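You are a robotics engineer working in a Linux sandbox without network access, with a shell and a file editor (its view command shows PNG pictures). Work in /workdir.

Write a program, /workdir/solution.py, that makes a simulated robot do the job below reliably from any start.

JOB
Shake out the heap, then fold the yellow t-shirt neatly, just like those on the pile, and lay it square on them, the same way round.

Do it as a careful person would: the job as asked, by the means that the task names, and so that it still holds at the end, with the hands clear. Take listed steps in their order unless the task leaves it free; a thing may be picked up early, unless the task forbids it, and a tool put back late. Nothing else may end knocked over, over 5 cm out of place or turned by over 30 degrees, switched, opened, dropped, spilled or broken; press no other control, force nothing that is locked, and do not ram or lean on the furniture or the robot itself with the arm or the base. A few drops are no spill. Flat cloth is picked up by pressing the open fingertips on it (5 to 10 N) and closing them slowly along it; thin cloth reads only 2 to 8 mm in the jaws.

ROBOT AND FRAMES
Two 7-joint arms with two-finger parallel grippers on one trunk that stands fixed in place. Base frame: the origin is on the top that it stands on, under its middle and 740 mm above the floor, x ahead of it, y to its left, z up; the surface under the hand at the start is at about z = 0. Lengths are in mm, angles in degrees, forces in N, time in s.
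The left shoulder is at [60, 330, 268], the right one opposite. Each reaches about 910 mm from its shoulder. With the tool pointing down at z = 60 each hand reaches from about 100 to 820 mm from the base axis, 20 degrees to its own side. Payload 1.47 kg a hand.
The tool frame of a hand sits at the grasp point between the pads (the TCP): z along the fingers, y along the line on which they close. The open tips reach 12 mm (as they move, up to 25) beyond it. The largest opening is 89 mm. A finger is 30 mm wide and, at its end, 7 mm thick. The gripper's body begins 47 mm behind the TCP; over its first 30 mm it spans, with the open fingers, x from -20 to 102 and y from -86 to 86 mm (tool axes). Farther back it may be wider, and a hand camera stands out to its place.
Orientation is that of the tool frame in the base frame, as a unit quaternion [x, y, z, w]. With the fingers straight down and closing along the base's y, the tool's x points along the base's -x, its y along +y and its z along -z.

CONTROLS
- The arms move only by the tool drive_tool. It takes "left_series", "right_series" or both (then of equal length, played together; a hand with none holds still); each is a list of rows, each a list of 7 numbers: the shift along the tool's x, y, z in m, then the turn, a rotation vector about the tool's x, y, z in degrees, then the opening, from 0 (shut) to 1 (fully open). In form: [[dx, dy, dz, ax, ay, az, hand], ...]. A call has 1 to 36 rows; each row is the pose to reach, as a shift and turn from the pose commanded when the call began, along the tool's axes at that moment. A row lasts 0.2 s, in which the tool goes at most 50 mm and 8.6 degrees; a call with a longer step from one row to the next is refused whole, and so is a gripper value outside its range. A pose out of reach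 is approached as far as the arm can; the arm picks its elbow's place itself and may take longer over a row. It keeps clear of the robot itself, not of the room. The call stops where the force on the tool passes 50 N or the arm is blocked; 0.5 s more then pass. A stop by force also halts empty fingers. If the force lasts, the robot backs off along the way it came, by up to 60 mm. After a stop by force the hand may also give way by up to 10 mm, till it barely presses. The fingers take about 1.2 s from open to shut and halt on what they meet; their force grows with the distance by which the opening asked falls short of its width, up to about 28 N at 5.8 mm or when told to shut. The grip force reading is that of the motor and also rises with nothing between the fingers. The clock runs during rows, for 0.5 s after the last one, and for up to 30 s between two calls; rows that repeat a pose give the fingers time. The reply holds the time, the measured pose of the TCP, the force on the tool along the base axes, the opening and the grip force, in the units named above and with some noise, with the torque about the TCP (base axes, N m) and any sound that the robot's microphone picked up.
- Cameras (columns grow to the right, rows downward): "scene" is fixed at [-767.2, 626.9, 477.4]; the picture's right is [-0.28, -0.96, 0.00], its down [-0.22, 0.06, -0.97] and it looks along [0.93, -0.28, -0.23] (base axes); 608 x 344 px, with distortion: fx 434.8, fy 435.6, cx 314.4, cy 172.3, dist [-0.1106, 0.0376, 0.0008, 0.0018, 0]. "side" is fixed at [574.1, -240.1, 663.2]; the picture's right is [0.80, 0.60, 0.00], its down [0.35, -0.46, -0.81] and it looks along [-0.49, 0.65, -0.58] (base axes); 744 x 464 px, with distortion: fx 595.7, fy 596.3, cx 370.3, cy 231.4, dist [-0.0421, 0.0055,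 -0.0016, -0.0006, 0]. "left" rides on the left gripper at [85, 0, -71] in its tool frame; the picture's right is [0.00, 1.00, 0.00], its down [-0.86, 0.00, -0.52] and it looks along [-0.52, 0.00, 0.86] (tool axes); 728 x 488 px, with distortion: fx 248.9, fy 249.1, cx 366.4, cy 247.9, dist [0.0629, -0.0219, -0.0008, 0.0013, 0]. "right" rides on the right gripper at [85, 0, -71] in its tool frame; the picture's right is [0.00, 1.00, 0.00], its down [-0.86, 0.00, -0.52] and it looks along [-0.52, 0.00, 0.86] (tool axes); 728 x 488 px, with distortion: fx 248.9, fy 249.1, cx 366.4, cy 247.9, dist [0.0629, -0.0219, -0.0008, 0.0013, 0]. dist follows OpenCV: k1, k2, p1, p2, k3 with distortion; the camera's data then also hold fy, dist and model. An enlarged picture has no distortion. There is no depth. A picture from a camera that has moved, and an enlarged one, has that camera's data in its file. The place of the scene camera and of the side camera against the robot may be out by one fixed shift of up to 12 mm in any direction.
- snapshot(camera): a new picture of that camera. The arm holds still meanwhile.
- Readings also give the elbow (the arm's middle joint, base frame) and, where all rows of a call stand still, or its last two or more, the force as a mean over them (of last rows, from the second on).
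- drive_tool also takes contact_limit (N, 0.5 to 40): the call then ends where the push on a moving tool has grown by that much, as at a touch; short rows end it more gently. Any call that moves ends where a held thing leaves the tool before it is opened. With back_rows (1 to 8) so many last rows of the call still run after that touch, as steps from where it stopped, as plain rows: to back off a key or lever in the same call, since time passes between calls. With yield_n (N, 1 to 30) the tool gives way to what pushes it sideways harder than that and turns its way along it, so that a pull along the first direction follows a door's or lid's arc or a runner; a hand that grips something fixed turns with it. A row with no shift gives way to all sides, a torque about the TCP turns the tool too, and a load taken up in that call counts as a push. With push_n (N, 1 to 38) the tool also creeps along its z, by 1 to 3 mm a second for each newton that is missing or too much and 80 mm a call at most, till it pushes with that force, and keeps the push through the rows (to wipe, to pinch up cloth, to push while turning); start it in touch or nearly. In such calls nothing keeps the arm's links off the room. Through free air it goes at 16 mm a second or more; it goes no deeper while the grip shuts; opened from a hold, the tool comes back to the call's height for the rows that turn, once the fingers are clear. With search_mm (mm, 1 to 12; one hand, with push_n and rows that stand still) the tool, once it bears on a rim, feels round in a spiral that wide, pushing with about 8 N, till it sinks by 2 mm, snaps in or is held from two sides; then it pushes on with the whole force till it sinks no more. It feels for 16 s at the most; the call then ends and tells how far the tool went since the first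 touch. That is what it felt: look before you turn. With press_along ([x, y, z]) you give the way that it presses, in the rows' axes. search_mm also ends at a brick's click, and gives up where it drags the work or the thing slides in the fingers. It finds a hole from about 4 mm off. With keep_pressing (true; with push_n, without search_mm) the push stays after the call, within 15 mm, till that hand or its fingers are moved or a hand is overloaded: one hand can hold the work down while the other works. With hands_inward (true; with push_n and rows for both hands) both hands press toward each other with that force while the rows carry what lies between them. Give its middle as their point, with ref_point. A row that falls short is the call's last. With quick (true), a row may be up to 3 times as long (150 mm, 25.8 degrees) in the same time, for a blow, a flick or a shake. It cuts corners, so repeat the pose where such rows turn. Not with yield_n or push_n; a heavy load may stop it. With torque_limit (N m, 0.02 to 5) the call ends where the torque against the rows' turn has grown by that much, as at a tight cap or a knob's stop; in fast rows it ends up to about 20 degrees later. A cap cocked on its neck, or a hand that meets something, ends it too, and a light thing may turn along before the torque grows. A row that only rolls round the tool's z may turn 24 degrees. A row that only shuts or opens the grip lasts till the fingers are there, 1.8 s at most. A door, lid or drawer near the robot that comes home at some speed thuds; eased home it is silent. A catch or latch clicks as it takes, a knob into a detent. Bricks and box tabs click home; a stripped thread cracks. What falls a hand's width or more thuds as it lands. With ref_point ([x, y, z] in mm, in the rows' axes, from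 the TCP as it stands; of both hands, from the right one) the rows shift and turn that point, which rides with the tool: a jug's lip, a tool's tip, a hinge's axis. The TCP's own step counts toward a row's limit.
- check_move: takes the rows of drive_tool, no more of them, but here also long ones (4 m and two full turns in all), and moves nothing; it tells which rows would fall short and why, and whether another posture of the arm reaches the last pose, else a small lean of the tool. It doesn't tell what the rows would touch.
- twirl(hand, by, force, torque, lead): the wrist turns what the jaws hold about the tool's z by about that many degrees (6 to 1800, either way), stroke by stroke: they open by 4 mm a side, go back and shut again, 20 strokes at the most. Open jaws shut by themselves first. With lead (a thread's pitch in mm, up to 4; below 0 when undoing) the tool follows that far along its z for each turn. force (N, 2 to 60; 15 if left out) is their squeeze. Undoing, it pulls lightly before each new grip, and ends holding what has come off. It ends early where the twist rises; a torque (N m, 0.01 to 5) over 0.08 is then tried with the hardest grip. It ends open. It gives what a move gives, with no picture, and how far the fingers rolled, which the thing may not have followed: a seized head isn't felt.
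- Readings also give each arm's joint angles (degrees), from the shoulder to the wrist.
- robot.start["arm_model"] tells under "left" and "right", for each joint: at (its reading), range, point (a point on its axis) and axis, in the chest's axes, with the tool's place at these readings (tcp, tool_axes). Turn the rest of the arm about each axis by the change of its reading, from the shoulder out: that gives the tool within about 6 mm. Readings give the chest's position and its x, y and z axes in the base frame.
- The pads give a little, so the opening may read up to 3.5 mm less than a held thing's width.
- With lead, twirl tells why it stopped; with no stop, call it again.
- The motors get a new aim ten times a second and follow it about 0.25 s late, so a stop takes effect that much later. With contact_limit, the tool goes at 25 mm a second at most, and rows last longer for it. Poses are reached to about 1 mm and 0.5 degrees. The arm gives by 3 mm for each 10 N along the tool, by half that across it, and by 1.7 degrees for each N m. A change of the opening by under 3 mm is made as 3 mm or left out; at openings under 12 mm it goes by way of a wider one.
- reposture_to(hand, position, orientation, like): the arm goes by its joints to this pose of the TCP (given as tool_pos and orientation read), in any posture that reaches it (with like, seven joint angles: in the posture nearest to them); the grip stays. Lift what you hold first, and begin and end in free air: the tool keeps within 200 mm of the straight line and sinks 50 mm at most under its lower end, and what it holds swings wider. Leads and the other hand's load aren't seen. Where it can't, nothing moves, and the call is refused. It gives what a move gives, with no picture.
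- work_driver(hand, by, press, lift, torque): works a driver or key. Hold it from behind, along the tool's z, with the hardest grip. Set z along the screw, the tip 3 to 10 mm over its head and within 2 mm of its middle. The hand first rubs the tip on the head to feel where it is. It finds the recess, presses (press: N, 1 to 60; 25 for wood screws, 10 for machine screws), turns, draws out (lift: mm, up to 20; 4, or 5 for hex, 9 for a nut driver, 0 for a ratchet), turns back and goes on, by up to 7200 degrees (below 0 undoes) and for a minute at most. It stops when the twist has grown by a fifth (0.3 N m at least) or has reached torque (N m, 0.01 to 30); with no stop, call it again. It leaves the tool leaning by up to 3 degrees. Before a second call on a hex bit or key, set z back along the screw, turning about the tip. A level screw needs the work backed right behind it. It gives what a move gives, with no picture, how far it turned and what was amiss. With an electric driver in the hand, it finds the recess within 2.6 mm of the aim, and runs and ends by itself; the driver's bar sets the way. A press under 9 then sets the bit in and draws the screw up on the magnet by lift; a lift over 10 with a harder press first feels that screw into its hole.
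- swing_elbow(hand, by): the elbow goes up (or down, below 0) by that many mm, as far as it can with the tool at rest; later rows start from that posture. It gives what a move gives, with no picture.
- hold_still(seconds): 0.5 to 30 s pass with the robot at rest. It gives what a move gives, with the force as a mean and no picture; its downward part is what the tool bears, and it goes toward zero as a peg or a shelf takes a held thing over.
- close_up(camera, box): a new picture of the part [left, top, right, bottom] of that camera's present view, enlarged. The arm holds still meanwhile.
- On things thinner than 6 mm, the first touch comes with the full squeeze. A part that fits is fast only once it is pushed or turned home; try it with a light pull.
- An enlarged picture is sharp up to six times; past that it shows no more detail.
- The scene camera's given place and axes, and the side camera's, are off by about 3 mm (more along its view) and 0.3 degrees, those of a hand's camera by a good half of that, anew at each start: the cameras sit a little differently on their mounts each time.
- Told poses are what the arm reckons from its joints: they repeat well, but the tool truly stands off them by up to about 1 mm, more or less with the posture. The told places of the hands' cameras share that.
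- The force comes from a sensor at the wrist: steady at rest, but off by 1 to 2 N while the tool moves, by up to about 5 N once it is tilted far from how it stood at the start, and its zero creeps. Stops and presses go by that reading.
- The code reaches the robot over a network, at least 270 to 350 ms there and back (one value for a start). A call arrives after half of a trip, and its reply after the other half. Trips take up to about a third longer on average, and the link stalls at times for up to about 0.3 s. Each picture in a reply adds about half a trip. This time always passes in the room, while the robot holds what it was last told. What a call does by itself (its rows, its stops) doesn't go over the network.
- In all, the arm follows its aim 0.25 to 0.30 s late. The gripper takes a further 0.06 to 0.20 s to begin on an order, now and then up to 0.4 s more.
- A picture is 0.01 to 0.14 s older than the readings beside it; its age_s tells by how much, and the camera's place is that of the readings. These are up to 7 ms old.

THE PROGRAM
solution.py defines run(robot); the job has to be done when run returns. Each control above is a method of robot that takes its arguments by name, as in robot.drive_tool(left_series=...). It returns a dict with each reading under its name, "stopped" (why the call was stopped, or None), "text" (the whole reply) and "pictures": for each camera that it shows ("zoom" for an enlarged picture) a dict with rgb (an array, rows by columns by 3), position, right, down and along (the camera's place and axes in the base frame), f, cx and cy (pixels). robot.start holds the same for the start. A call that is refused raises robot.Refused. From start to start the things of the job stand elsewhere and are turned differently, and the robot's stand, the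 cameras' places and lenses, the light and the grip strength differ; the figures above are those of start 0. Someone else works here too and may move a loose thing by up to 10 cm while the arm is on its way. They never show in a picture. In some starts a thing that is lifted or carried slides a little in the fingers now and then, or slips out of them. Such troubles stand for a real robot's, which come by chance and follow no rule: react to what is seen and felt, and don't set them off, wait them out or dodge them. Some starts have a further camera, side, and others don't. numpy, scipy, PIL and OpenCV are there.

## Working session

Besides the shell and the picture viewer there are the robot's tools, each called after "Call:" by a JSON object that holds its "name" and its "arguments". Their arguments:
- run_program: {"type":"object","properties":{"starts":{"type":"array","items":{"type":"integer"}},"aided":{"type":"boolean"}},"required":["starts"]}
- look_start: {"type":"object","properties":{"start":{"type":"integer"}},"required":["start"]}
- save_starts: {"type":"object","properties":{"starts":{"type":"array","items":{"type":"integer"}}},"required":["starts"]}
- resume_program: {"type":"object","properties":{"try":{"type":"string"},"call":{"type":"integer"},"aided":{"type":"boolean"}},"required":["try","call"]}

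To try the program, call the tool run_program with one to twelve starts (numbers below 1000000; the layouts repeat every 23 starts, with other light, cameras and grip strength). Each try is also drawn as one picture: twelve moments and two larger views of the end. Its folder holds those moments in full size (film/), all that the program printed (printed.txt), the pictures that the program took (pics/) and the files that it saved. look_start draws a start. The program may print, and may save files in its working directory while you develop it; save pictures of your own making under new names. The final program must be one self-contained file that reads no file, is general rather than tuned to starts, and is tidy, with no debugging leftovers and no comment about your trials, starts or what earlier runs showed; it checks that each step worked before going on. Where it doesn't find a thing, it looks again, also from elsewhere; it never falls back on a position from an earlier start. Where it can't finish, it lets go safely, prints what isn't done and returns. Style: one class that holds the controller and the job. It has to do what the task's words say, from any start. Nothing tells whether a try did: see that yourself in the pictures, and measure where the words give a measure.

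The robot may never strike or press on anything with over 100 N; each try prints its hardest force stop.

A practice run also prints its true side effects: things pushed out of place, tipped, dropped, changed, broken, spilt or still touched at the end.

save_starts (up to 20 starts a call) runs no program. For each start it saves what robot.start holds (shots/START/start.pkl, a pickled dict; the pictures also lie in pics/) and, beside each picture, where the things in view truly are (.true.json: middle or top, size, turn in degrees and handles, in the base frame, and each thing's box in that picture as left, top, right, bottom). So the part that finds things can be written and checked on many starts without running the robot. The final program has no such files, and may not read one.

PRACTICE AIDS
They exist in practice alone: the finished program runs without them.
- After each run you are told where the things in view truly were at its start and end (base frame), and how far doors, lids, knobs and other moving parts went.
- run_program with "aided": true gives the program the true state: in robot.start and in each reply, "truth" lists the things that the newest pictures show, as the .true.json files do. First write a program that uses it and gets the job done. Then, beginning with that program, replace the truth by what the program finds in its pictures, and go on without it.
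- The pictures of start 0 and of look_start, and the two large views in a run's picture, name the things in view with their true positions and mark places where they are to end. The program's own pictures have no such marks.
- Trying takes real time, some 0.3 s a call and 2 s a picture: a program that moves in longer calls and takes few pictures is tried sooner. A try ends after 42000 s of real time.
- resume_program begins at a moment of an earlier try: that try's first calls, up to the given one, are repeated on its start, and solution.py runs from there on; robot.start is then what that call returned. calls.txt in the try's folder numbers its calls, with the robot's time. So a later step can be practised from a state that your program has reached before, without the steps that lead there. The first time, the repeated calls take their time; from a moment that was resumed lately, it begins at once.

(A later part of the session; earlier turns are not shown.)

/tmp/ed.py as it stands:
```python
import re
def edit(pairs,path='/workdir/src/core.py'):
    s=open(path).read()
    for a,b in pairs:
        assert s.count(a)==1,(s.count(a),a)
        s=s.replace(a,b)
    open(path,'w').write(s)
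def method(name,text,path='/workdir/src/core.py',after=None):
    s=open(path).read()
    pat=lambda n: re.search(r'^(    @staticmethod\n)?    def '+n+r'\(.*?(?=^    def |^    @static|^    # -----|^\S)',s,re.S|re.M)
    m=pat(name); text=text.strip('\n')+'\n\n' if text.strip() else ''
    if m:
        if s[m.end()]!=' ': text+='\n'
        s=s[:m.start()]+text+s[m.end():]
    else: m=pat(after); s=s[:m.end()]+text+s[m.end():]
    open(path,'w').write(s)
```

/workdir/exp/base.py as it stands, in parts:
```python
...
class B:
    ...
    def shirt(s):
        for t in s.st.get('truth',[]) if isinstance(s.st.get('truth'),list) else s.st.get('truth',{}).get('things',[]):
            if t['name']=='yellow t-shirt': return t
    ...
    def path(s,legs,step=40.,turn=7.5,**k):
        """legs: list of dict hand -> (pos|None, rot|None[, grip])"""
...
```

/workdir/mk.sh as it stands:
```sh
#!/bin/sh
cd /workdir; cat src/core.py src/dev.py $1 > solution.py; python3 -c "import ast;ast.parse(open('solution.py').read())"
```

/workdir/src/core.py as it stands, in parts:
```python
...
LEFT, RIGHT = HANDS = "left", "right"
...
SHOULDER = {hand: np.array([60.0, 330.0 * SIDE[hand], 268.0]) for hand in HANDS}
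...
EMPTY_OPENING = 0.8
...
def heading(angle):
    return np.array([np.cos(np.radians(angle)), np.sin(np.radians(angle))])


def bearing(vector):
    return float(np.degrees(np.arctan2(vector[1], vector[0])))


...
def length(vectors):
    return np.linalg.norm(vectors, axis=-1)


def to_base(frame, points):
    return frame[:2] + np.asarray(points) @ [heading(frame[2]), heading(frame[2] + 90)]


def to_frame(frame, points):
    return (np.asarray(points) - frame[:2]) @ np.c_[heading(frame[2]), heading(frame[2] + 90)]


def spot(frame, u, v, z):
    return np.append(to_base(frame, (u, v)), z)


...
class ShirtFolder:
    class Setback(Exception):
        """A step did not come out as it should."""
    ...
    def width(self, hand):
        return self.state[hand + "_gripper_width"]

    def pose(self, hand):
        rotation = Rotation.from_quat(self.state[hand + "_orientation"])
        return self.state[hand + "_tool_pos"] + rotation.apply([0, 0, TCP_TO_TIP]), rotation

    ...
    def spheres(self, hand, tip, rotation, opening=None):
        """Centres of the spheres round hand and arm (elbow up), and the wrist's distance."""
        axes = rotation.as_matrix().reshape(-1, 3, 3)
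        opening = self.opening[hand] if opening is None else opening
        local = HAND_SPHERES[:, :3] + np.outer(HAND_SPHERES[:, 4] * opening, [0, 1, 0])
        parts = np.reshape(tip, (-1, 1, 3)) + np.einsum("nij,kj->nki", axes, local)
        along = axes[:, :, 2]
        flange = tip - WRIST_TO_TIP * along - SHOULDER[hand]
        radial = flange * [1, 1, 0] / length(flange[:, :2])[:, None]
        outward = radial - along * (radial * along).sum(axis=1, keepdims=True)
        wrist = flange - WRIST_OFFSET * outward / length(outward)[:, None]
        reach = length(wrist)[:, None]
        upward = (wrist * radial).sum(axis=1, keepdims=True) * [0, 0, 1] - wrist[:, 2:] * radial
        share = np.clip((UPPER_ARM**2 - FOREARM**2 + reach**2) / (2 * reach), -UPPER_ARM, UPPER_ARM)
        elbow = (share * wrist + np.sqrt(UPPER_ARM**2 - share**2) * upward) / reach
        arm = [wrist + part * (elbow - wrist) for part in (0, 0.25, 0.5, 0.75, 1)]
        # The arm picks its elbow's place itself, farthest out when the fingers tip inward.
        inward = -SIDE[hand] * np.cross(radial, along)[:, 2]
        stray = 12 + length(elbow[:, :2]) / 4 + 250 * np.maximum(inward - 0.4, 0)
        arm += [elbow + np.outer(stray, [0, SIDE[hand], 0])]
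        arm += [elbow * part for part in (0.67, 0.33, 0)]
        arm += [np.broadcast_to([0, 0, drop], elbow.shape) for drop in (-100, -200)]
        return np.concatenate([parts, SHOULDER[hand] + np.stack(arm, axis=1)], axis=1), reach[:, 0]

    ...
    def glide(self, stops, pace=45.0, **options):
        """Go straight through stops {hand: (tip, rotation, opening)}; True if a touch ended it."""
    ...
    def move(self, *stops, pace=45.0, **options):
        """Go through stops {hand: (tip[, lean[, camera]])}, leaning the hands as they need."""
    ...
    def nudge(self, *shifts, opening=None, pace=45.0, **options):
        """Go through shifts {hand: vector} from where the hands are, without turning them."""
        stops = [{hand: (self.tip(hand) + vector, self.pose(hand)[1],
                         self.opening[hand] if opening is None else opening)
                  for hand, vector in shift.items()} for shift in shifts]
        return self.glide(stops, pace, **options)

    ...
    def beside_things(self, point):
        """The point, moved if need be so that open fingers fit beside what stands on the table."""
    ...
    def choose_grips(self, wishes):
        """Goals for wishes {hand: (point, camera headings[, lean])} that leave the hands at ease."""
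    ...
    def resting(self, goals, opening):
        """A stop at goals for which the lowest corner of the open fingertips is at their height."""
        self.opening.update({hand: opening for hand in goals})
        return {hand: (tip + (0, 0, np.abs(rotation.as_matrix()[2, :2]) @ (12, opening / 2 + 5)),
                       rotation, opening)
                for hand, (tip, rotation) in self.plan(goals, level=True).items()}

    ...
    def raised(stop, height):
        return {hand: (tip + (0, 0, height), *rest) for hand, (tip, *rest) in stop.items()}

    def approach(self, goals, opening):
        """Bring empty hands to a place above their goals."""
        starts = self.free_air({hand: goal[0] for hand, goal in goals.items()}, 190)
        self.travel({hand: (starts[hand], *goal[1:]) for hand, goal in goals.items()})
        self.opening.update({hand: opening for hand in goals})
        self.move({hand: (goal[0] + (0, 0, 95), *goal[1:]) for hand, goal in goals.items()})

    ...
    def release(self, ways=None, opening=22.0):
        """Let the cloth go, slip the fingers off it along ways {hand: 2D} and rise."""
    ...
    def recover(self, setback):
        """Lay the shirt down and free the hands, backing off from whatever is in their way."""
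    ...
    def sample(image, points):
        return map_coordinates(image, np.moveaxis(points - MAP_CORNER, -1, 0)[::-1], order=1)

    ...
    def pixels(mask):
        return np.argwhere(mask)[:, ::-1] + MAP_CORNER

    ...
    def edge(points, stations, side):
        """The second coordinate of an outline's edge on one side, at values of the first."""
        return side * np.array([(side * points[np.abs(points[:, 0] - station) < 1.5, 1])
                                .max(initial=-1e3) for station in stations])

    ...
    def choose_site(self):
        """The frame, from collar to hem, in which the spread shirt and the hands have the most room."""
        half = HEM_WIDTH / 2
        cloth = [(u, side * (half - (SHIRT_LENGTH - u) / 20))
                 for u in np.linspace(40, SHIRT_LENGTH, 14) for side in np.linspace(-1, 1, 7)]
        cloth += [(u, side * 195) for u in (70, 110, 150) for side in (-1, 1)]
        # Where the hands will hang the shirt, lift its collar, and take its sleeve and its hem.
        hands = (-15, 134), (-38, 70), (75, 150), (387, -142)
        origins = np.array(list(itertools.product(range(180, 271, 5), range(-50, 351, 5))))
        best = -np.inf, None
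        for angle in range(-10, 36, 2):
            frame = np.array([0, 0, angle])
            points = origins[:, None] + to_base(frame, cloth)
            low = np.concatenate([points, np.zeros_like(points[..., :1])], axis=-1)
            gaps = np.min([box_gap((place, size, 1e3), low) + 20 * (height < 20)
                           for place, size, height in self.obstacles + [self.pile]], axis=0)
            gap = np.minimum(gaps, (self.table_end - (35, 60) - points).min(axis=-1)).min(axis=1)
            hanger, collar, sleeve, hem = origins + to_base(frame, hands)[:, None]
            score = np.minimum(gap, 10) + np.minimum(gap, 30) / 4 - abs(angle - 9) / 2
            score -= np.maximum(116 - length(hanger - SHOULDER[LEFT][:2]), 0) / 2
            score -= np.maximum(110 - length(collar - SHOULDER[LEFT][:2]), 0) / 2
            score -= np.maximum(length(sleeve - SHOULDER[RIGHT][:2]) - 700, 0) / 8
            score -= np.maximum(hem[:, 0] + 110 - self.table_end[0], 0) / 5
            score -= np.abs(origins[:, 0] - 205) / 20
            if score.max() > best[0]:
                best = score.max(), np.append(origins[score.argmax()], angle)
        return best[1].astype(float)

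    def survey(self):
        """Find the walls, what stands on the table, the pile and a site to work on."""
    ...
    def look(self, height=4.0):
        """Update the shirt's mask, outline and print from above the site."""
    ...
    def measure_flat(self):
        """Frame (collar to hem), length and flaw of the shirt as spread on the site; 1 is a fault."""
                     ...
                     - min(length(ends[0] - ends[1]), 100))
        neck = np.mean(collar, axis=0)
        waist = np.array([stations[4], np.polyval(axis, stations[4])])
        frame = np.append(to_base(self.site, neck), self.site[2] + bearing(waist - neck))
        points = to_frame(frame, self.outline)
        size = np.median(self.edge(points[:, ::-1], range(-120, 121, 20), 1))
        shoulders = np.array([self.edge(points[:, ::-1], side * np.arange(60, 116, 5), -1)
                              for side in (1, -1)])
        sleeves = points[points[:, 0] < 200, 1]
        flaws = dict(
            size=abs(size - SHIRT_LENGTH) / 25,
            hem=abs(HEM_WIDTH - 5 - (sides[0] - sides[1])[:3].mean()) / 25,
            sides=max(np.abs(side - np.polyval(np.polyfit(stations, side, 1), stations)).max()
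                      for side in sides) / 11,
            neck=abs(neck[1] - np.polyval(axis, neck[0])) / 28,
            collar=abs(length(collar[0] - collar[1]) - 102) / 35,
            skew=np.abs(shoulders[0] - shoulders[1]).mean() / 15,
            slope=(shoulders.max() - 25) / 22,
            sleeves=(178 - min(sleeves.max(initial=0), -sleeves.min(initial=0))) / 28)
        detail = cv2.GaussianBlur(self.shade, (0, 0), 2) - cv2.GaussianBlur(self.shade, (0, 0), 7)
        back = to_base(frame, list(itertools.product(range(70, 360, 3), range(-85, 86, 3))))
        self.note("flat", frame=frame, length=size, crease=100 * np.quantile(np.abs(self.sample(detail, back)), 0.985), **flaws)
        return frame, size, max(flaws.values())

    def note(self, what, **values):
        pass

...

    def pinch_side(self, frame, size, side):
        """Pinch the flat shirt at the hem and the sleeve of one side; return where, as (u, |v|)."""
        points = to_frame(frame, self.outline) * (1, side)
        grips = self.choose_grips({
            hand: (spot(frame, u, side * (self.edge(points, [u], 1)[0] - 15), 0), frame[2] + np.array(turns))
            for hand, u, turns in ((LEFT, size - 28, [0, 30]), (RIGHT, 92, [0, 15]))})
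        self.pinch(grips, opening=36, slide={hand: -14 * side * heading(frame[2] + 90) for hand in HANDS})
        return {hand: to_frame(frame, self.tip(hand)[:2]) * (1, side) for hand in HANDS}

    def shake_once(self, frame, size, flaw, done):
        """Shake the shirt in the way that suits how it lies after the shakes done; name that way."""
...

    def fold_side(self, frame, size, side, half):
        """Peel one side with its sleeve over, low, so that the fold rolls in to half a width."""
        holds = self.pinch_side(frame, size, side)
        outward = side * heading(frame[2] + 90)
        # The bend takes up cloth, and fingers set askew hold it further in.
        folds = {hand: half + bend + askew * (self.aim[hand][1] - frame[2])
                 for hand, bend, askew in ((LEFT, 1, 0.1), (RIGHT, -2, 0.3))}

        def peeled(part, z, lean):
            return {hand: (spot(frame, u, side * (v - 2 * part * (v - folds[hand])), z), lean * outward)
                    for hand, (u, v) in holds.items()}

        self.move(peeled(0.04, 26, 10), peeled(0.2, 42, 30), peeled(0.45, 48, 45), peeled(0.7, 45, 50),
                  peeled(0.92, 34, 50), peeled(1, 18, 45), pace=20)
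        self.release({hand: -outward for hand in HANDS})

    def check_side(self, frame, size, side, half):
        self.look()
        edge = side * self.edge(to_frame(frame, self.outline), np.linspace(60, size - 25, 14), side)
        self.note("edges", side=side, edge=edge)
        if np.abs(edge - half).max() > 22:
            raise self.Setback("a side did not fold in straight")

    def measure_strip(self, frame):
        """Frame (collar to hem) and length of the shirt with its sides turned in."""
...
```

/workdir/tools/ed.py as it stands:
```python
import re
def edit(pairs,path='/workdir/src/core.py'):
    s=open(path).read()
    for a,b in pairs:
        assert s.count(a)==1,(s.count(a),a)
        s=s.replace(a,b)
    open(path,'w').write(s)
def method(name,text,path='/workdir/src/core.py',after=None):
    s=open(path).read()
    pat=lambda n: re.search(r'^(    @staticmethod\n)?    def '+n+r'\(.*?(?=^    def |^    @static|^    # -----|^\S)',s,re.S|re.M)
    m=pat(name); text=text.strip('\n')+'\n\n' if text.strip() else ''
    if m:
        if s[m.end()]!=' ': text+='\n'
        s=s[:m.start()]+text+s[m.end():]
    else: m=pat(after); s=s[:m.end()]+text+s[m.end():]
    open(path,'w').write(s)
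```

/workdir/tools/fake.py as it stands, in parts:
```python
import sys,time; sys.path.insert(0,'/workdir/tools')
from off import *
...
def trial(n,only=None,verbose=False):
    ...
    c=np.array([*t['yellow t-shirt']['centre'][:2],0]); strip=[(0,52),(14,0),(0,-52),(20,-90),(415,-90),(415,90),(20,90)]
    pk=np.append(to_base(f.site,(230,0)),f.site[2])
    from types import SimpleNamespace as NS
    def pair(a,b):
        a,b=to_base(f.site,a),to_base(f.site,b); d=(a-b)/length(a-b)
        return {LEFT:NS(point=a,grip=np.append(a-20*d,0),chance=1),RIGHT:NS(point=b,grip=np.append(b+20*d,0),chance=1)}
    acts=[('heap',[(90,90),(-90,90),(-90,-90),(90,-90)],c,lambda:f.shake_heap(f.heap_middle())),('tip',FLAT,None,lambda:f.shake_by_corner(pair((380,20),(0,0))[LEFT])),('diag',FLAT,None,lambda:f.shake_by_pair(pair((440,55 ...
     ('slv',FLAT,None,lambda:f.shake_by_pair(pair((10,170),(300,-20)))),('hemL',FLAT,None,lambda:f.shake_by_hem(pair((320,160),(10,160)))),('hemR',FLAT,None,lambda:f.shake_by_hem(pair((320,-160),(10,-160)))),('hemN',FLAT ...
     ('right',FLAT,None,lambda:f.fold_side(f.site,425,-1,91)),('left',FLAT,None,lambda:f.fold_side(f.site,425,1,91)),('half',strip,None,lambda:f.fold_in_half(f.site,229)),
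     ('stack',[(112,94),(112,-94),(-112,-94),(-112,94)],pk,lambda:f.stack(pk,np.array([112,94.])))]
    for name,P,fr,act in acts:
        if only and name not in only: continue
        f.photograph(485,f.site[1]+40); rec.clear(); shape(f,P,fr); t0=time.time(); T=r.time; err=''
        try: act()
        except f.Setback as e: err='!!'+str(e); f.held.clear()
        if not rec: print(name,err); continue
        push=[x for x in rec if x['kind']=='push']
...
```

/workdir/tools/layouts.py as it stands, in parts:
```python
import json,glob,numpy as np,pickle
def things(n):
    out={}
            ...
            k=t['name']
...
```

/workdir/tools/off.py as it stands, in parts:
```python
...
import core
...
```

```bash
cd /workdir; cat > /tmp/e.py <<'EOF'
import sys; sys.path.insert(0,'/workdir/tools')
from ed import *
method('pinch_side','')
method('fold_side','''
    def fold_side(self, frame, size, side, half):
        """Peel one side with its sleeve over, low, so that the fold rolls in to half a width."""
        points = to_frame(frame, self.outline) * (1, side)
        outward = side * heading(frame[2] + 90)
        wall_gap = self.table_end[0] - to_base(frame, (size - 28, side * 140))[0]
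        hem = size - 28 - np.clip(90 - wall_gap, 0, 22)
        grips = self.choose_grips({
            hand: (spot(frame, u, side * (self.edge(points, [u], 1)[0] - 15), 0), frame[2] + np.array(turns))
            for hand, u, turns in ((LEFT, hem, [0, 30]), (RIGHT, 92, [0, 15]))})
        self.pinch(grips, opening=36, slide={hand: -14 * outward for hand in HANDS})
        holds = {hand: to_frame(frame, self.tip(hand)[:2]) * (1, side) for hand in HANDS}
        # The bend takes up cloth, and fingers set askew hold it further in.
        folds = {hand: half + bend + askew * (self.aim[hand][1] - frame[2])
                 for hand, bend, askew in ((LEFT, 1, 0.1), (RIGHT, -2, 0.3))}

        def peeled(part, z, lean):
            return {hand: (spot(frame, u, side * (v - 2 * part * (v - folds[hand])), z), lean * outward)
                    for hand, (u, v) in holds.items()}

        self.move(peeled(0.04, 26, 10), peeled(0.2, 42, 30), peeled(0.45, 48, 45), peeled(0.7, 45, 50),
                  peeled(0.92, 34, 50), peeled(1, 18, 45), pace=20)
        self.release({hand: -outward for hand in HANDS})
''')
method('pinch','''
    def into_cloth(self, point):
        """The way from a point at the shirt's edge into the shirt."""
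        offsets = self.pixels(self.shirt) - point[:2]
        return np.append(heading(bearing(offsets[length(offsets) < 45].sum(axis=0))), 0)

    def pinch(self, grips, opening=40.0, slide=None, heaped=False):
        """Press the open fingertips on the cloth at grips {hand: goal} and close them on it."""
        grips = {hand: grips[hand] for hand in HANDS if hand in grips}
        self.missed += [goal[0][:2] for goal in grips.values()]
        self.approach(grips, opening)
        for retry in range(3):
            stop = self.raised(self.resting(grips, opening), 7)
            if self.glide([stop], pace=30, contact_limit=6) and not heaped:
                if any(self.tip(hand)[2] > stop[hand][0][2] + 18 for hand in grips):
                    raise self.Setback("a hand met something on its way down")
            shut = [{}, {}]
            for hand, goal in grips.items():
                tip, rotation = self.pose(hand)
                closing = heading(goal[2] + 90)
                shift = closing * (closing @ slide[hand] if slide else 0)
                sink = opening / 2 * abs(rotation.as_matrix()[2, 1]) if retry else 0
                shut[0][hand] = tip, rotation, opening
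                shut[1][hand] = tip + np.append(shift, -sink), rotation, 0
            self.glide(shut, push_n=8)
            self.held.update(hand for hand in grips if self.width(hand) >= EMPTY_OPENING)
            grips = {hand: (self.beside_things(point + 7 * self.into_cloth(point)), *aim)
                     for hand, (point, *aim) in grips.items() if hand not in self.held}
            if not grips:
                self.missed.clear()
                return
            opening += 10
            self.nudge({hand: (0, 0, 20) for hand in grips})
            self.nudge({hand: (0, 0, 0) for hand in grips}, opening=opening)
        raise self.Setback("the fingers closed on nothing")
''')
edit([("hem[:, 0] + 110 - self.table_end[0]","hem[:, 0] + 100 - self.table_end[0]"),
("np.abs(origins[:, 0] - 205) / 20","np.abs(origins[:, 0] - 215) / 20"),
("""        stray = 12 + length(elbow[:, :2]) / 4 + 250 * np.maximum(inward - 0.4, 0)
""","""        stray = 12 + length(elbow[:, :2]) / 4 + 250 * np.maximum(inward - 0.4, 0)
        stray += 550 * np.maximum(inward, 0) * np.maximum((radial * along).sum(axis=1) - 0.3, 0)
"""),
])
EOF
python /tmp/e.py
python tools/fake.py $(seq -s, 0 22) site; echo; python tools/fake.py 8,9,14,16 hem,swing,right,half,stack
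```

```text
0 [220,265,10] [235,574,8] ; 1 [215,255,12] [231,581,0] ; 2 [210,165,10] [266,489,-3] ; 3 [205,55,12] [277,376,5] ; 4 [220,265,10] [289,577,10] ; 5 [210,155,12] [318,478,2] ; 6 [215,280,8] [338,601,0] ; 7 [210,140,16] [365,474,1] ; 8 [210,150,14] [246,481,-4] ; 9 [205,40,16] [325,374,7] ; 10 [220,265,10] [177,584,-6] ; 11 [205,55,12] [282,375,5] ; 12 [180,20,18] [371,363,8] ; 13 [210,155,12] [251,484,-5] ; 14 [190,105,12] [251,435,-6] ; 15 [185,40,14] [325,370,3] ; 16 [210,115,10] [297,431,3] ; 17 [215,245,14] [329,574,10] ; 18 [205,50,14] [270,380,0] ; 19 [190,65,10] [367,390,2] ; 20 [200,40,16] [320,371,-1] ; 21 [190,65,10] [349,379,-6] ; 22 [220,265,10] [208,573,7] ; 
8 site [210,150,14] pile [246,481,-4]
 hem   25s cpu1.0 apart  79 room  53 el 103 reach 340-529 lean 20 j6  18 j7 112 p  0/ 0 | room  15 el 226 reach 371-628 lean 20 j6  47 j7 136 p 10/ 1 
 swing 25s cpu1.1 apart  69 room  39 el  70 reach 203-529 lean  0 j6  23 j7  93 p  0/ 0 | room   8 el 224 reach 371-628 lean 46 j6  28 j7  75 p 22/ 2 
 right 16s cpu0.7 apart  27 room   5 el  15 reach 417-532 lean 50 j6  13 j7  70 p  0/ 0 | room  13 el 244 reach 349-622 lean 49 j6  25 j7  49 p  5/ 2 
 half  21s cpu1.0 apart   8 room   8 el  27 reach 167-532 lean 43 j6  45 j7 149 p 37/ 3 | room   9 el 246 reach 326-627 lean 30 j6  11 j7 118 p 25/ 2 
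 stack 46s cpu1.2 apart  27 room   3 el 156 reach 184-381 lean 30 j6  17 j7  60 p 15/15 | room   4 el 264 reach 371-626 lean 29 j6  -7 j7  80 p 29/13 
9 site [205,40,16] pile [325,374,7]
 hem   25s cpu1.1 apart  56 room  53 el  -5 reach 341-532 lean 39 j6  19 j7 136 p  0/ 0 | room  17 el 234 reach 371-612 lean 20 j6  36 j7  75 p  0/ 0 
 swing 25s cpu1.1 apart  41 room  51 el  -3 reach 267-551 lean 15 j6  25 j7 103 p  0/ 0 | room   8 el 234 reach 371-628 lean 32 j6  44 j7 111 p  0/ 0 
 right 16s cpu0.7 apart  28 room   7 el   8 reach 407-580 lean 40 j6   2 j7  80 p  0/ 0 | room  13 el 333 reach 271-536 lean 50 j6  19 j7  48 p  5/ 3 
 half  20s cpu0.9 apart  -0 room   8 el   5 reach 187-533 lean 43 j6  24 j7 144 p  4/ 2 | room   7 el 207 reach 257-628 lean 34 j6  18 j7 107 p  7/ 2 
 stack 45s cpu1.2 apart  42 room   9 el  18 reach 187-384 lean 15 j6  10 j7  35 p 15/15 | room   4 el 321 reach 300-612 lean 29 j6 -15 j7  61 p 29/12 
14 site [190,105,12] pile [251,435,-6]
 hem   25s cpu1.1 apart  75 room  53 el   8 reach 332-526 lean 20 j6  18 j7 124 p  0/ 0 | room  14 el 242 reach 371-620 lean 20 j6  38 j7  68 p  0/ 0 
 swing 25s cpu1.1 apart  42 room  53 el  14 reach 227-533 lean  5 j6  23 j7 102 p  0/ 0 | room   4 el 242 reach 371-628 lean 35 j6  46 j7  98 p  0/ 0 
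 right 16s cpu0.7 apart  25 room  16 el   9 reach 406-548 lean 45 j6   8 j7  73 p  0/ 0 | room  11 el 263 reach 310-610 lean 50 j6  25 j7  68 p  0/ 0 
 half  22s cpu1.0 apart  11 room   7 el -21 reach 163-532 lean 43 j6  39 j7 147 p 28/ 6 | room   7 el 229 reach 295-626 lean 34 j6  16 j7 120 p 13/ 1 
 stack 46s cpu1.3 apart  27 room   5 el  83 reach 184-372 lean 30 j6  14 j7  53 p 15/15 | room   4 el 284 reach 371-617 lean 20 j6  23 j7  81 p 15/15 
16 site [210,115,10] pile [297,431,3]
 hem   25s cpu1.1 apart  76 room  53 el  30 reach 352-535 lean 20 j6  20 j7 118 p  0/ 0 | room  14 el 224 reach 371-628 lean 20 j6  40 j7  67 p  0/ 0 
 swing 25s cpu1.1 apart  34 room  27 el   9 reach 230-540 lean  0 j6  24 j7 100 p  0/ 0 | room   1 el 224 reach 371-628 lean 39 j6  41 j7 119 p  0/ 0 
 right 16s cpu0.7 apart   9 room   9 el   9 reach 432-544 lean 45 j6  13 j7  72 p  5/ 3 | room  10 el 258 reach 324-622 lean 50 j6  26 j7  54 p  0/ 0 
 half  21s cpu1.0 apart   7 room   9 el  10 reach 184-528 lean 42 j6  37 j7 144 p 24/ 2 | room   7 el 234 reach 291-624 lean 34 j6   9 j7 120 p 25/ 1 
 stack 45s cpu1.3 apart  37 room   6 el  95 reach 187-382 lean 20 j6  16 j7  38 p 15/15 | room   6 el 297 reach 370-622 lean 20 j6   6 j7  70 p 19/12 
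```

```bash
cd /workdir; cat > /tmp/e.py <<'EOF'
import sys; sys.path.insert(0,'/workdir/tools')
from ed import *
edit([("np.maximum(110 - length(collar - SHOULDER[LEFT][:2]), 0) / 2","np.maximum(elbow_room - length(collar - SHOULDER[LEFT][:2]), 0) / 2"),
("""        origins = np.array(list(itertools.product(range(180, 271, 5), range(-50, 351, 5))))
""","""        elbow_room = np.clip(780 - self.table_end[1], 110, 200)
        origins = np.array(list(itertools.product(range(180, 271, 5), range(-50, 351, 5))))
"""),
("""        sleeves = points[points[:, 0] < 200, 1]
""","""        sleeves = points[points[:, 0] < 200, 1]
        detail = cv2.GaussianBlur(self.shade, (0, 0), 2) - cv2.GaussianBlur(self.shade, (0, 0), 7)
        back = to_base(frame, list(itertools.product(range(70, 360, 3), range(-85, 86, 3))))
"""),
("""            sleeves=(178 - min(sleeves.max(initial=0), -sleeves.min(initial=0))) / 28)
        detail = cv2.GaussianBlur(self.shade, (0, 0), 2) - cv2.GaussianBlur(self.shade, (0, 0), 7)
        back = to_base(frame, list(itertools.product(range(70, 360, 3), range(-85, 86, 3))))
        self.note("flat", frame=frame, length=size, crease=100 * np.quantile(np.abs(self.sample(detail, back)), 0.985), **flaws)
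""","""            sleeves=(206 - min(sleeves.max(initial=0), -sleeves.min(initial=0))) / 30,
            creases=min(np.quantile(np.abs(self.sample(detail, back)), 0.985) / 0.065, 1.4))
        self.note("flat", frame=frame, length=size, **flaws)
"""),
])
EOF
python /tmp/e.py
python tools/fake.py 3,8,14,16,9 site; echo
cat > /tmp/t.py <<'EOF'
import re,glob
for d in sorted(glob.glob('/workdir/runs/04[256]_start*')):
    L=[l for l in open(d+'/log.txt') if '#' in l]
    for i,l in enumerate(L):
        if '# flat' in l and i+1<len(L) and 'fold_side' in L[i+1]:
            out=next((re.sub(r'.*# (package frame=\S+|setback)','',m).strip()[:120] for m in L[i+1:] if '# package' in m or 'setback' in m),'')
            print(d[15:].replace('_start',':'),re.sub(r'.*length=','',l).strip().replace('size','sz').replace('sleeves','slv').replace('collar','col'),'|',re.sub(r'mark=\S+ ','',out))
EOF
python /tmp/t.py | cut -c1-200
```

```text
3 [205,55,12] [277,376,5] ; 8 [210,150,14] [246,481,-4] ; 14 [205,95,16] [251,435,-6] ; 16 [205,95,16] [297,431,3] ; 9 [205,40,16] [325,374,7] ; 
42:0 413.0 crease=6.7 sz=0.1 hem=0.6 sides=0.5 neck=0.7 col=0.2 skew=0.3 slope=0.2 slv=0.7 | a side did not fold in straight
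42:0 410.9 crease=5.2 sz=0.2 hem=0.1 sides=0.2 neck=0.0 col=0.2 skew=0.8 slope=0.6 slv=-0.9 | size=[219,273] fill=79.9 model=[-23,2]
42:19 395.5 crease=4.8 sz=0.8 hem=0.4 sides=0.2 neck=0.8 col=0.4 skew=0.2 slope=0.6 slv=0.0 | a side did not fold in straight
42:2 421.2 crease=4.8 sz=0.2 hem=0.3 sides=0.4 neck=0.2 col=0.2 skew=0.3 slope=0.5 slv=-0.3 | the folded shirt does not show its print
42:3 421.0 crease=2.9 sz=0.2 hem=0.3 sides=0.3 neck=0.2 col=0.3 skew=0.3 slope=0.4 slv=-0.1 | size=[210,256] fill=83.3 model=[-23,1]
42:4 415.4 crease=2.5 sz=0.0 hem=0.2 sides=0.2 neck=0.3 col=0.1 skew=0.3 slope=0.4 slv=-0.5 | size=[218,234] fill=82.7 model=[-23,2]
42:7 422.1 crease=2.5 sz=0.3 hem=0.2 sides=0.1 neck=0.4 col=0.2 skew=0.9 slope=0.8 slv=-0.4 | size=[218,233] fill=83.7 model=[-23,1]
42:9 408.1 crease=2.5 sz=0.3 hem=0.0 sides=0.7 neck=0.2 col=0.2 skew=1.0 slope=0.9 slv=-0.2 | size=[208,220] fill=88.9 model=[-23,2]
45:1 424.8 crease=3.1 sz=0.4 hem=0.2 sides=0.7 neck=0.2 col=0.2 skew=0.9 slope=0.8 slv=-0.9 | size=[219,193] length=0.5 width=0.2 jut=0.3 fill=0.5 middle=0.3 turn=0.5
45:11 419.2 crease=5.5 sz=0.2 hem=0.1 sides=0.3 neck=0.1 col=0.1 skew=0.4 slope=0.7 slv=-0.6 | the folded shirt does not show its print
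45:13 429.6 crease=2.7 sz=0.6 hem=0.3 sides=0.1 neck=0.2 col=0.1 skew=0.0 slope=0.2 slv=-0.8 | size=[193,188] length=1.9 width=0.1 jut=0.3 fill=0.3 middle=0.2 turn=0.3
45:16 417.0 crease=6.2 sz=0.1 hem=0.5 sides=0.5 neck=0.1 col=0.1 skew=0.2 slope=0.3 slv=0.6 | the folded shirt does not show its print
45:16 418.3 crease=4.8 sz=0.1 hem=0.3 sides=0.3 neck=0.1 col=0.7 skew=0.2 slope=0.2 slv=-0.4 | size=[208,190] length=1.1 width=0.0 jut=0.7 fill=0.4 middle=1.1 turn=0.2
45:17 407.0 crease=7.2 sz=0.3 hem=0.1 sides=0.2 neck=0.8 col=1.0 skew=0.7 slope=0.2 slv=-0.7 | the hands would meet
45:18 393.7 crease=4.0 sz=0.9 hem=0.5 sides=0.3 neck=0.0 col=0.3 skew=0.6 slope=0.4 slv=0.4 | the right hand fell short
45:20 414.0 crease=6.2 sz=0.0 hem=0.6 sides=0.8 neck=0.7 col=0.0 skew=0.4 slope=0.3 slv=0.2 | size=[213,207] length=0.9 width=0.8 jut=0.1 fill=0.4 middle=0.7 turn=0.4
45:21 418.4 crease=2.8 sz=0.1 hem=0.1 sides=0.1 neck=0.0 col=0.1 skew=0.5 slope=0.5 slv=-0.6 | size=[227,186] length=0.2 width=0.2 jut=0.1 fill=0.2 middle=0.0 turn=0.3
45:22 418.7 crease=9.5 sz=0.1 hem=0.4 sides=0.3 neck=0.3 col=0.2 skew=0.6 slope=0.6 slv=-0.4 | size=[227,213] length=0.2 width=1.0 jut=0.8 fill=0.6 middle=0.3 turn=0.5
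45:8 424.4 crease=2.6 sz=0.4 hem=0.1 sides=0.2 neck=0.1 col=0.1 skew=0.2 slope=0.3 slv=-0.6 | the hands would meet
46:69 403.7 crease=8.6 sz=0.5 hem=0.6 sides=0.3 neck=0.4 col=0.3 skew=0.4 slope=0.6 slv=-0.1 | size=[215,211] length=0.4 width=1.5 jut=0.7 fill=0.4 middle=0.1 turn=0.2
46:71 410.4 crease=3.2 sz=0.2 hem=0.0 sides=0.3 neck=0.8 col=0.9 skew=0.7 slope=0.9 slv=0.1 | size=[196,184] length=1.2 width=0.2 jut=0.3 fill=0.5 middle=0.7 turn=0.3
46:71 419.4 crease=4.5 sz=0.2 hem=0.1 sides=0.2 neck=0.5 col=0.4 skew=0.5 slope=0.5 slv=-0.4 | size=[219,189] length=0.1 width=0.5 jut=0.2 fill=0.5 middle=0.1 turn=0.3
46:72 413.2 crease=6.0 sz=0.1 hem=0.3 sides=0.5 neck=0.5 col=0.2 skew=0.3 slope=0.5 slv=0.7 | stopped in row 14 (left hand): the arm was blocked (forearm on something outside); the commanded pose is n
46:72 420.4 crease=4.1 sz=0.2 hem=0.1 sides=0.1 neck=0.2 col=0.4 skew=0.5 slope=0.3 slv=0.3 | size=[223,180] length=0.0 width=0.0 jut=0.2 fill=0.5 middle=0.4 turn=2.6
46:73 422.3 crease=2.6 sz=0.3 hem=0.4 sides=0.3 neck=0.3 col=0.3 skew=0.2 slope=0.3 slv=-0.8 | size=[231,187] length=0.5 width=0.3 jut=0.3 fill=0.5 middle=0.4 turn=0.1
46:75 430.4 crease=2.9 sz=0.6 hem=0.8 sides=1.0 neck=0.4 col=0.0 skew=0.3 slope=0.5 slv=-0.6 | size=[225,182] length=0.3 width=0.2 jut=0.4 fill=1.0 middle=0.2 turn=0.1
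46:75 422.3 crease=3.4 sz=0.3 hem=0.2 sides=0.6 neck=0.8 col=0.2 skew=0.7 slope=0.7 slv=-0.5 | size=[228,177] length=0.4 width=0.1 jut=0.3 fill=0.3 middle=0.3 turn=0.4
46:76 403.3 crease=3.8 sz=0.5 hem=0.8 sides=0.6 neck=0.3 col=0.2 skew=0.2 slope=0.4 slv=0.1 | size=[217,189] length=0.3 width=0.4 jut=1.0 fill=0.4 middle=0.1 turn=0.6
46:78 416.4 crease=6.4 sz=0.1 hem=0.2 sides=0.3 neck=0.1 col=0.0 skew=0.9 slope=0.5 slv=0.2 | stopped in row 13 (left hand): the arm was blocked (forearm on something outside); the commanded pose is n
46:78 416.9 crease=7.8 sz=0.1 hem=0.3 sides=0.2 neck=1.0 col=0.3 skew=0.7 slope=0.7 slv=0.1 | size=[204,189] length=0.9 width=0.5 jut=0.2 fill=0.2 middle=0.2 turn=0.3
46:79 420.2 crease=4.2 sz=0.2 hem=0.5 sides=0.3 neck=0.2 col=0.1 skew=0.6 slope=0.5 slv=-1.0 | size=[228,180] length=0.2 width=0.1 jut=0.3 fill=0.4 middle=0.1 turn=0.5
46:79 424.6 crease=2.7 sz=0.4 hem=0.3 sides=0.2 neck=0.0 col=0.0 skew=0.1 slope=0.2 slv=-0.9 | size=[234,178] length=0.5 width=0.2 jut=0.1 fill=0.5 middle=0.4 turn=0.0
46:81 417.2 crease=3.0 sz=0.1 hem=0.5 sides=0.2 neck=0.1 col=0.3 skew=0.7 slope=0.6 slv=0.5 | size=[230,180] length=0.4 width=0.0 jut=0.4 fill=0.5 middle=0.2 turn=0.1
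46:83 401.1 crease=9.9 sz=0.6 hem=0.2 sides=0.2 neck=0.2 col=0.7 skew=0.7 slope=0.7 slv=0.7 | a side did not fold in straight
46:83 412.2 crease=2.8 sz=0.1 hem=0.0 sides=0.2 neck=0.3 col=0.2 skew=0.1 slope=0.1 slv=-0.8 | size=[226,177] length=0.2 width=0.1 jut=0.2 fill=0.3 middle=0.4 turn=0.1
46:88 408.4 crease=2.8 sz=0.3 hem=0.2 sides=0.1 neck=0.3 col=0.0 skew=0.1 slope=0.2 slv=-0.1 | size=[226,170] length=0.1 width=0.5 jut=0.4 fill=0.3 middle=0.1 turn=0.4
```

```bash
cd /workdir; cat > src/t5.py <<'EOF'
def script(d):
    d.survey(); done=[None,None]
    for i in range(9):
        d.look(); frame,size,flaw=d.measure_flat()
        if done[-2]=='swing' and done[-1]=='hem': break
        try:
            if flaw<1.3 and not d.shirt_print and done[-1]=='hem':
                d.prints=[np.append(to_base(frame,(125,0)),frame[2]+180)]
            done.append(d.shake_once(frame,size,flaw,done))
        except d.Setback as e: done.append(None); d.recover(e)
EOF
./mk.sh src/t5.py
```

```text
(no output)
```

Call:
{"name": "run_program", "arguments": {"starts": [94,101,102,106], "aided": true}}

```text
start 94: the program ran to its end; ended at 370 s after 137 calls; force stops 0; side effects: none; picture: runs/047_start94/film.png
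truly, at the start (base frame, mm): yellow t-shirt middle [246.0, 215.0, 28.0], its own corners (two of the hem, then the upper outer ends) [[185.0, 241.0, 2.0], [203.0, 151.0, 2.0], [230.0, 120.0, 1.0], [212.0, 302.0, 1.0]], the middle of its top edge [342.0, 182.0, 2.0], 20% lying open; address label middle [495.0, -10.0, 75.0], turned -90.0 degrees; folded yellow t-shirt middle [266.0, 489.0, 31.0], turned -93.0 degrees; label feeder middle [521.0, -10.0, 38.0], turned -90.0 degrees; folded yellow t-shirt middle [270.0, 486.0, 10.0], turned -93.0 degrees; brown carton left top flap middle [382.0, -175.0, 8.0], turned to 0.0 degrees (shut 90.0, open 0.0); brown carton front top flap middle [386.0, -205.0, 2.0], turned to 0.0 degrees (shut 90.0, open 0.0); brown carton left wall middle [295.0, -175.0, 8.0], turned to 2.0 degrees (shut 90.0, open 0.0); brown carton middle [295.0, -205.0, 2.0], turned -90.0 degrees; brown carton left bottom flap middle [207.0, -175.0, 8.0], turned to 0.0 degrees (shut 90.0, open 0.0)
truly, at the end (base frame, mm): yellow t-shirt middle [434.0, 202.0, 4.0], its own corners (two of the hem, then the upper outer ends) [[671.0, 104.0, 15.0], [591.0, 372.0, 25.0], [268.0, 390.0, 24.0], [392.0, -38.0, 12.0]], the middle of its top edge [241.0, 163.0, 2.0], 95% lying open; brown carton back top flap middle [386.0, -365.0, 11.0], turned to 0.0 degrees (shut 90.0, open 0.0); brown carton back wall middle [295.0, -365.0, 11.0], turned to 178.0 degrees (shut 90.0, open 0.0); brown carton front top flap middle [386.0, -205.0, 2.0], turned to 0.0 degrees (shut 90.0, open 0.0); brown carton middle [295.0, -205.0, 2.0], turned -90.0 degrees; brown carton left top flap middle [382.0, -175.0, 8.0], turned to 0.0 degrees (shut 90.0, open 0.0); brown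 carton left wall middle [295.0, -175.0, 8.0], turned to 2.0 degrees (shut 90.0, open 0.0); brown carton back bottom flap middle [204.0, -365.0, 11.0], turned to 0.0 degrees (shut 90.0, open 0.0); brown carton front bottom flap middle [204.0, -205.0, 2.0], turned to 0.0 degrees (shut 90.0, open 0.0); brown carton left bottom flap middle [207.0, -175.0, 8.0], turned to 0.0 degrees (shut 90.0, open 0.0); address label middle [495.0, -10.0, 75.0], turned -90.0 degrees; label feeder middle [521.0, -10.0, 38.0], turned -90.0 degrees
truly, parts that move: brown carton left top flap turns from 90 (shut) to 0 (open) degrees: 0 at the start, 0 to 0 on the way, 0 at the end; brown carton front top flap turns from 90 (shut) to 0 (open) degrees: 0 at the start, 0 to 0 on the way, 0 at the end; brown carton left wall turns from 90 (shut) to 0 (open) degrees: 2 at the start, 2 to 2 on the way, 2 at the end; brown carton left bottom flap turns from 90 (shut) to 0 (open) degrees: 0 at the start, 0 to 0 on the way, 0 at the end; brown carton back top flap turns from 90 (shut) to 0 (open) degrees: 0 at the start, 0 to 0 on the way, 0 at the end; brown carton back wall turns from 90 (shut) to 0 (open) degrees: 178 at the start, 178 to 178 on the way, 178 at the end; brown carton back bottom flap turns from 90 (shut) to 0 (open) degrees: 0 at the start, 0 to 0 on the way, 0 at the end; brown carton front bottom flap turns from 90 (shut) to 0 (open) degrees: 0 at the start, 0 to 0 on the way, 0 at the end

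start 101: the program ran to its end; ended at 427 s after 157 calls; force stops 0; side effects: none; picture: runs/047_start101/film.png
truly, at the start (base frame, mm): yellow t-shirt middle [260.0, 129.0, 28.0], its own corners (two of the hem, then the upper outer ends) [[203.0, 163.0, 2.0], [208.0, 71.0, 2.0], [231.0, 37.0, 1.0], [238.0, 220.0, 1.0]], the middle of its top edge [351.0, 83.0, 2.0], 20% lying open; address label middle [495.0, -110.0, 75.0], turned -90.0 degrees; label feeder middle [521.0, -110.0, 38.0], turned -90.0 degrees; folded yellow t-shirt middle [325.0, 374.0, 31.0], turned -83.0 degrees; folded yellow t-shirt middle [332.0, 378.0, 10.0], turned -83.0 degrees; brown carton left top flap middle [382.0, -275.0, 8.0], turned to 0.0 degrees (shut 90.0, open 0.0); brown carton front top flap middle [386.0, -305.0, 2.0], turned to 0.0 degrees (shut 90.0, open 0.0); brown carton left wall middle [295.0, -275.0, 8.0], turned to 2.0 degrees (shut 90.0, open 0.0)
truly, at the end (base frame, mm): yellow t-shirt middle [405.0, 86.0, 6.0], its own corners (two of the hem, then the upper outer ends) [[562.0, 294.0, 2.0], [637.0, -4.0, 2.0], [385.0, -68.0, 9.0], [258.0, 238.0, 7.0]], the middle of its top edge [219.0, 26.0, 2.0], 88% lying open; folded yellow t-shirt middle [325.0, 374.0, 31.0], turned -83.0 degrees; folded yellow t-shirt middle [332.0, 378.0, 10.0], turned -83.0 degrees; brown carton left top flap middle [382.0, -275.0, 8.0], turned to 0.0 degrees (shut 90.0, open 0.0); brown carton left wall middle [295.0, -275.0, 8.0], turned to 2.0 degrees (shut 90.0, open 0.0); brown carton front top flap middle [386.0, -305.0, 2.0], turned to 0.0 degrees (shut 90.0, open 0.0); brown carton middle [295.0, -305.0, 2.0], turned -90.0 degrees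; address label middle [495.0, -110.0, 75.0], turned -90.0 degrees; brown carton left bottom flap middle [207.0, -275.0, 8.0], turned to 0.0 degrees (shut 90.0, open 0.0); brown carton front bottom flap middle [204.0, -305.0, 2.0], turned to 0.0 degrees (shut 90.0, open 0.0); brown carton back top flap middle [386.0, -465.0, 11.0], turned to 0.0 degrees (shut 90.0, open 0.0); brown carton back wall middle [295.0, -465.0, 11.0], turned to 178.0 degrees (shut 90.0, open 0.0); brown carton back bottom flap middle [203.0, -465.0, 11.0], turned to 0.0 degrees (shut 90.0, open 0.0); label feeder middle [521.0, -110.0, 38.0], turned -90.0 degrees
truly, parts that move: brown carton left top flap turns from 90 (shut) to 0 (open) degrees: 0 at the start, 0 to 0 on the way, 0 at the end; brown carton front top flap turns from 90 (shut) to 0 (open) degrees: 0 at the start, 0 to 0 on the way, 0 at the end; brown carton left wall turns from 90 (shut) to 0 (open) degrees: 2 at the start, 2 to 2 on the way, 2 at the end; brown carton left bottom flap turns from 90 (shut) to 0 (open) degrees: 0 at the start, 0 to 0 on the way, 0 at the end; brown carton front bottom flap turns from 90 (shut) to 0 (open) degrees: 0 at the start, 0 to 0 on the way, 0 at the end; brown carton back top flap turns from 90 (shut) to 0 (open) degrees: 0 at the start, 0 to 0 on the way, 0 at the end; brown carton back wall turns from 90 (shut) to 0 (open) degrees: 178 at the start, 178 to 178 on the way, 178 at the end; brown carton back bottom flap turns from 90 (shut) to 0 (open) degrees: 0 at the start, 0 to 0 on the way, 0 at the end

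start 102: the program ran to its end; ended at 438 s after 159 calls; force stops 0; side effects: none; picture: runs/047_start102/film.png
truly, at the start (base frame, mm): yellow t-shirt middle [305.0, 305.0, 28.0], its own corners (two of the hem, then the upper outer ends) [[241.0, 320.0, 2.0], [274.0, 234.0, 2.0], [306.0, 208.0, 1.0], [257.0, 385.0, 1.0]], the middle of its top edge [406.0, 288.0, 2.0], 20% lying open; address label middle [495.0, 90.0, 75.0], turned -90.0 degrees; label feeder middle [521.0, 90.0, 38.0], turned -90.0 degrees; brown carton left top flap middle [382.0, -75.0, 8.0], turned to 0.0 degrees (shut 90.0, open 0.0); brown carton front top flap middle [386.0, -105.0, 2.0], turned to 0.0 degrees (shut 90.0, open 0.0); brown carton left wall middle [295.0, -75.0, 8.0], turned to 2.0 degrees (shut 90.0, open 0.0); folded yellow t-shirt middle [177.0, 584.0, 31.0], turned -96.0 degrees; brown carton middle [295.0, -105.0, 2.0], turned -90.0 degrees; folded yellow t-shirt middle [181.0, 578.0, 10.0], turned -96.0 degrees; brown carton left bottom flap middle [208.0, -75.0, 8.0], turned to 0.0 degrees (shut 90.0, open 0.0); brown carton front bottom flap middle [204.0, -105.0, 2.0], turned to 0.0 degrees (shut 90.0, open 0.0); brown carton back top flap middle [386.0, -265.0, 11.0], turned to 0.0 degrees (shut 90.0, open 0.0); brown carton back wall middle [295.0, -265.0, 11.0], turned to 178.0 degrees (shut 90.0, open 0.0)
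truly, at the end (base frame, mm): yellow t-shirt middle [452.0, 296.0, 11.0], its own corners (two of the hem, then the upper outer ends) [[287.0, 228.0, 9.0], [575.0, 202.0, 16.0], [609.0, 299.0, 1.0], [318.0, 339.0, 1.0]], the middle of its top edge [483.0, 268.0, 2.0], 48% lying open; address label middle [495.0, 90.0, 75.0], turned -90.0 degrees; label feeder middle [521.0, 90.0, 38.0], turned -90.0 degrees; brown carton back top flap middle [386.0, -265.0, 11.0], turned to 0.0 degrees (shut 90.0, open 0.0); brown carton back wall middle [295.0, -265.0, 11.0], turned to 178.0 degrees (shut 90.0, open 0.0); brown carton left wall middle [295.0, -75.0, 8.0], turned to 2.0 degrees (shut 90.0, open 0.0); brown carton left top flap middle [382.0, -75.0, 8.0], turned to 0.0 degrees (shut 90.0, open 0.0); brown carton back bottom flap middle [204.0, -265.0, 11.0], turned to 0.0 degrees (shut 90.0, open 0.0); brown carton left bottom flap middle [208.0, -75.0, 8.0], turned to 0.0 degrees (shut 90.0, open 0.0); brown carton middle [295.0, -105.0, 2.0], turned -90.0 degrees; brown carton front top flap middle [386.0, -105.0, 2.0], turned to 0.0 degrees (shut 90.0, open 0.0); brown carton front bottom flap middle [204.0, -105.0, 2.0], turned to 0.0 degrees (shut 90.0, open 0.0)
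truly, parts that move: brown carton left top flap turns from 90 (shut) to 0 (open) degrees: 0 at the start, 0 to 0 on the way, 0 at the end; brown carton front top flap turns from 90 (shut) to 0 (open) degrees: 0 at the start, 0 to 0 on the way, 0 at the end; brown carton left wall turns from 90 (shut) to 0 (open) degrees: 2 at the start, 2 to 2 on the way, 2 at the end; brown carton left bottom flap turns from 90 (shut) to 0 (open) degrees: 0 at the start, 0 to 0 on the way, 0 at the end; brown carton front bottom flap turns from 90 (shut) to 0 (open) degrees: 0 at the start, 0 to 0 on the way, 0 at the end; brown carton back top flap turns from 90 (shut) to 0 (open) degrees: 0 at the start, 0 to 0 on the way, 0 at the end; brown carton back wall turns from 90 (shut) to 0 (open) degrees: 178 at the start, 178 to 178 on the way, 178 at the end; brown carton back bottom flap turns from 90 (shut) to 0 (open) degrees: 0 at the start, 0 to 0 on the way, 0 at the end

start 106: the program ran to its end; ended at 346 s after 128 calls; force stops 0; side effects: none; picture: runs/047_start106/film.png
truly, at the start (base frame, mm): yellow t-shirt middle [220.0, 157.0, 28.0], its own corners (two of the hem, then the upper outer ends) [[159.0, 181.0, 2.0], [178.0, 92.0, 2.0], [206.0, 61.0, 1.0], [184.0, 243.0, 1.0]], the middle of its top edge [317.0, 126.0, 2.0], 20% lying open; brown carton back top flap middle [386.0, -415.0, 11.0], turned to 0.0 degrees (shut 90.0, open 0.0); brown carton front top flap middle [386.0, -255.0, 2.0], turned to 0.0 degrees (shut 90.0, open 0.0); brown carton left top flap middle [382.0, -225.0, 8.0], turned to 0.0 degrees (shut 90.0, open 0.0); address label middle [495.0, -60.0, 75.0], turned -90.0 degrees; label feeder middle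 [521.0, -60.0, 38.0], turned -90.0 degrees; brown carton back wall middle [295.0, -415.0, 11.0], turned to 178.0 degrees (shut 90.0, open 0.0); folded yellow t-shirt middle [251.0, 435.0, 31.0], turned -96.0 degrees; brown carton left wall middle [295.0, -225.0, 8.0], turned to 2.0 degrees (shut 90.0, open 0.0); folded yellow t-shirt middle [255.0, 429.0, 10.0], turned -96.0 degrees; brown carton back bottom flap middle [204.0, -415.0, 11.0], turned to 0.0 degrees (shut 90.0, open 0.0); brown carton left bottom flap middle [208.0, -225.0, 8.0], turned to 0.0 degrees (shut 90.0, open 0.0); brown carton front bottom flap middle [204.0, -255.0, 2.0], turned to 0.0 degrees (shut 90.0, open 0.0)
truly, at the end (base frame, mm): yellow t-shirt middle [291.0, 140.0, 9.0], its own corners (two of the hem, then the upper outer ends) [[170.0, 168.0, 9.0], [412.0, 161.0, 14.0], [446.0, -34.0, 4.0], [266.0, 198.0, 1.0]], the middle of its top edge [295.0, 13.0, 6.0], 47% lying open; address label middle [495.0, -60.0, 75.0], turned -90.0 degrees; label feeder middle [521.0, -60.0, 38.0], turned -90.0 degrees; brown carton left top flap middle [382.0, -225.0, 8.0], turned to 0.0 degrees (shut 90.0, open 0.0); brown carton front top flap middle [386.0, -255.0, 2.0], turned to 0.0 degrees (shut 90.0, open 0.0); brown carton left wall middle [295.0, -225.0, 8.0], turned to 2.0 degrees (shut 90.0, open 0.0); brown carton middle [295.0, -255.0, 2.0], turned -90.0 degrees; brown carton back top flap middle [386.0, -415.0, 11.0], turned to 0.0 degrees (shut 90.0, open 0.0); brown carton back wall middle [295.0, -415.0, 11.0], turned to 178.0 degrees (shut 90.0, open 0.0); brown carton left bottom flap middle [208.0, -225.0, 8.0], turned to 0.0 degrees (shut 90.0, open 0.0); brown carton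 front bottom flap middle [204.0, -255.0, 2.0], turned to 0.0 degrees (shut 90.0, open 0.0); brown carton back bottom flap middle [204.0, -415.0, 11.0], turned to 0.0 degrees (shut 90.0, open 0.0)
truly, parts that move: brown carton back top flap turns from 90 (shut) to 0 (open) degrees: 0 at the start, 0 to 0 on the way, 0 at the end; brown carton front top flap turns from 90 (shut) to 0 (open) degrees: 0 at the start, 0 to 0 on the way, 0 at the end; brown carton left top flap turns from 90 (shut) to 0 (open) degrees: 0 at the start, 0 to 0 on the way, 0 at the end; brown carton back wall turns from 90 (shut) to 0 (open) degrees: 178 at the start, 178 to 178 on the way, 178 at the end; brown carton left wall turns from 90 (shut) to 0 (open) degrees: 2 at the start, 2 to 2 on the way, 2 at the end; brown carton back bottom flap turns from 90 (shut) to 0 (open) degrees: 0 at the start, 0 to 0 on the way, 0 at the end; brown carton left bottom flap turns from 90 (shut) to 0 (open) degrees: 0 at the start, 0 to 0 on the way, 0 at the end; brown carton front bottom flap turns from 90 (shut) to 0 (open) degrees: 0 at the start, 0 to 0 on the way, 0 at the end
Setback: the hands would meet.
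Setback: the hands would meet.
Setback: the hands would meet.
```

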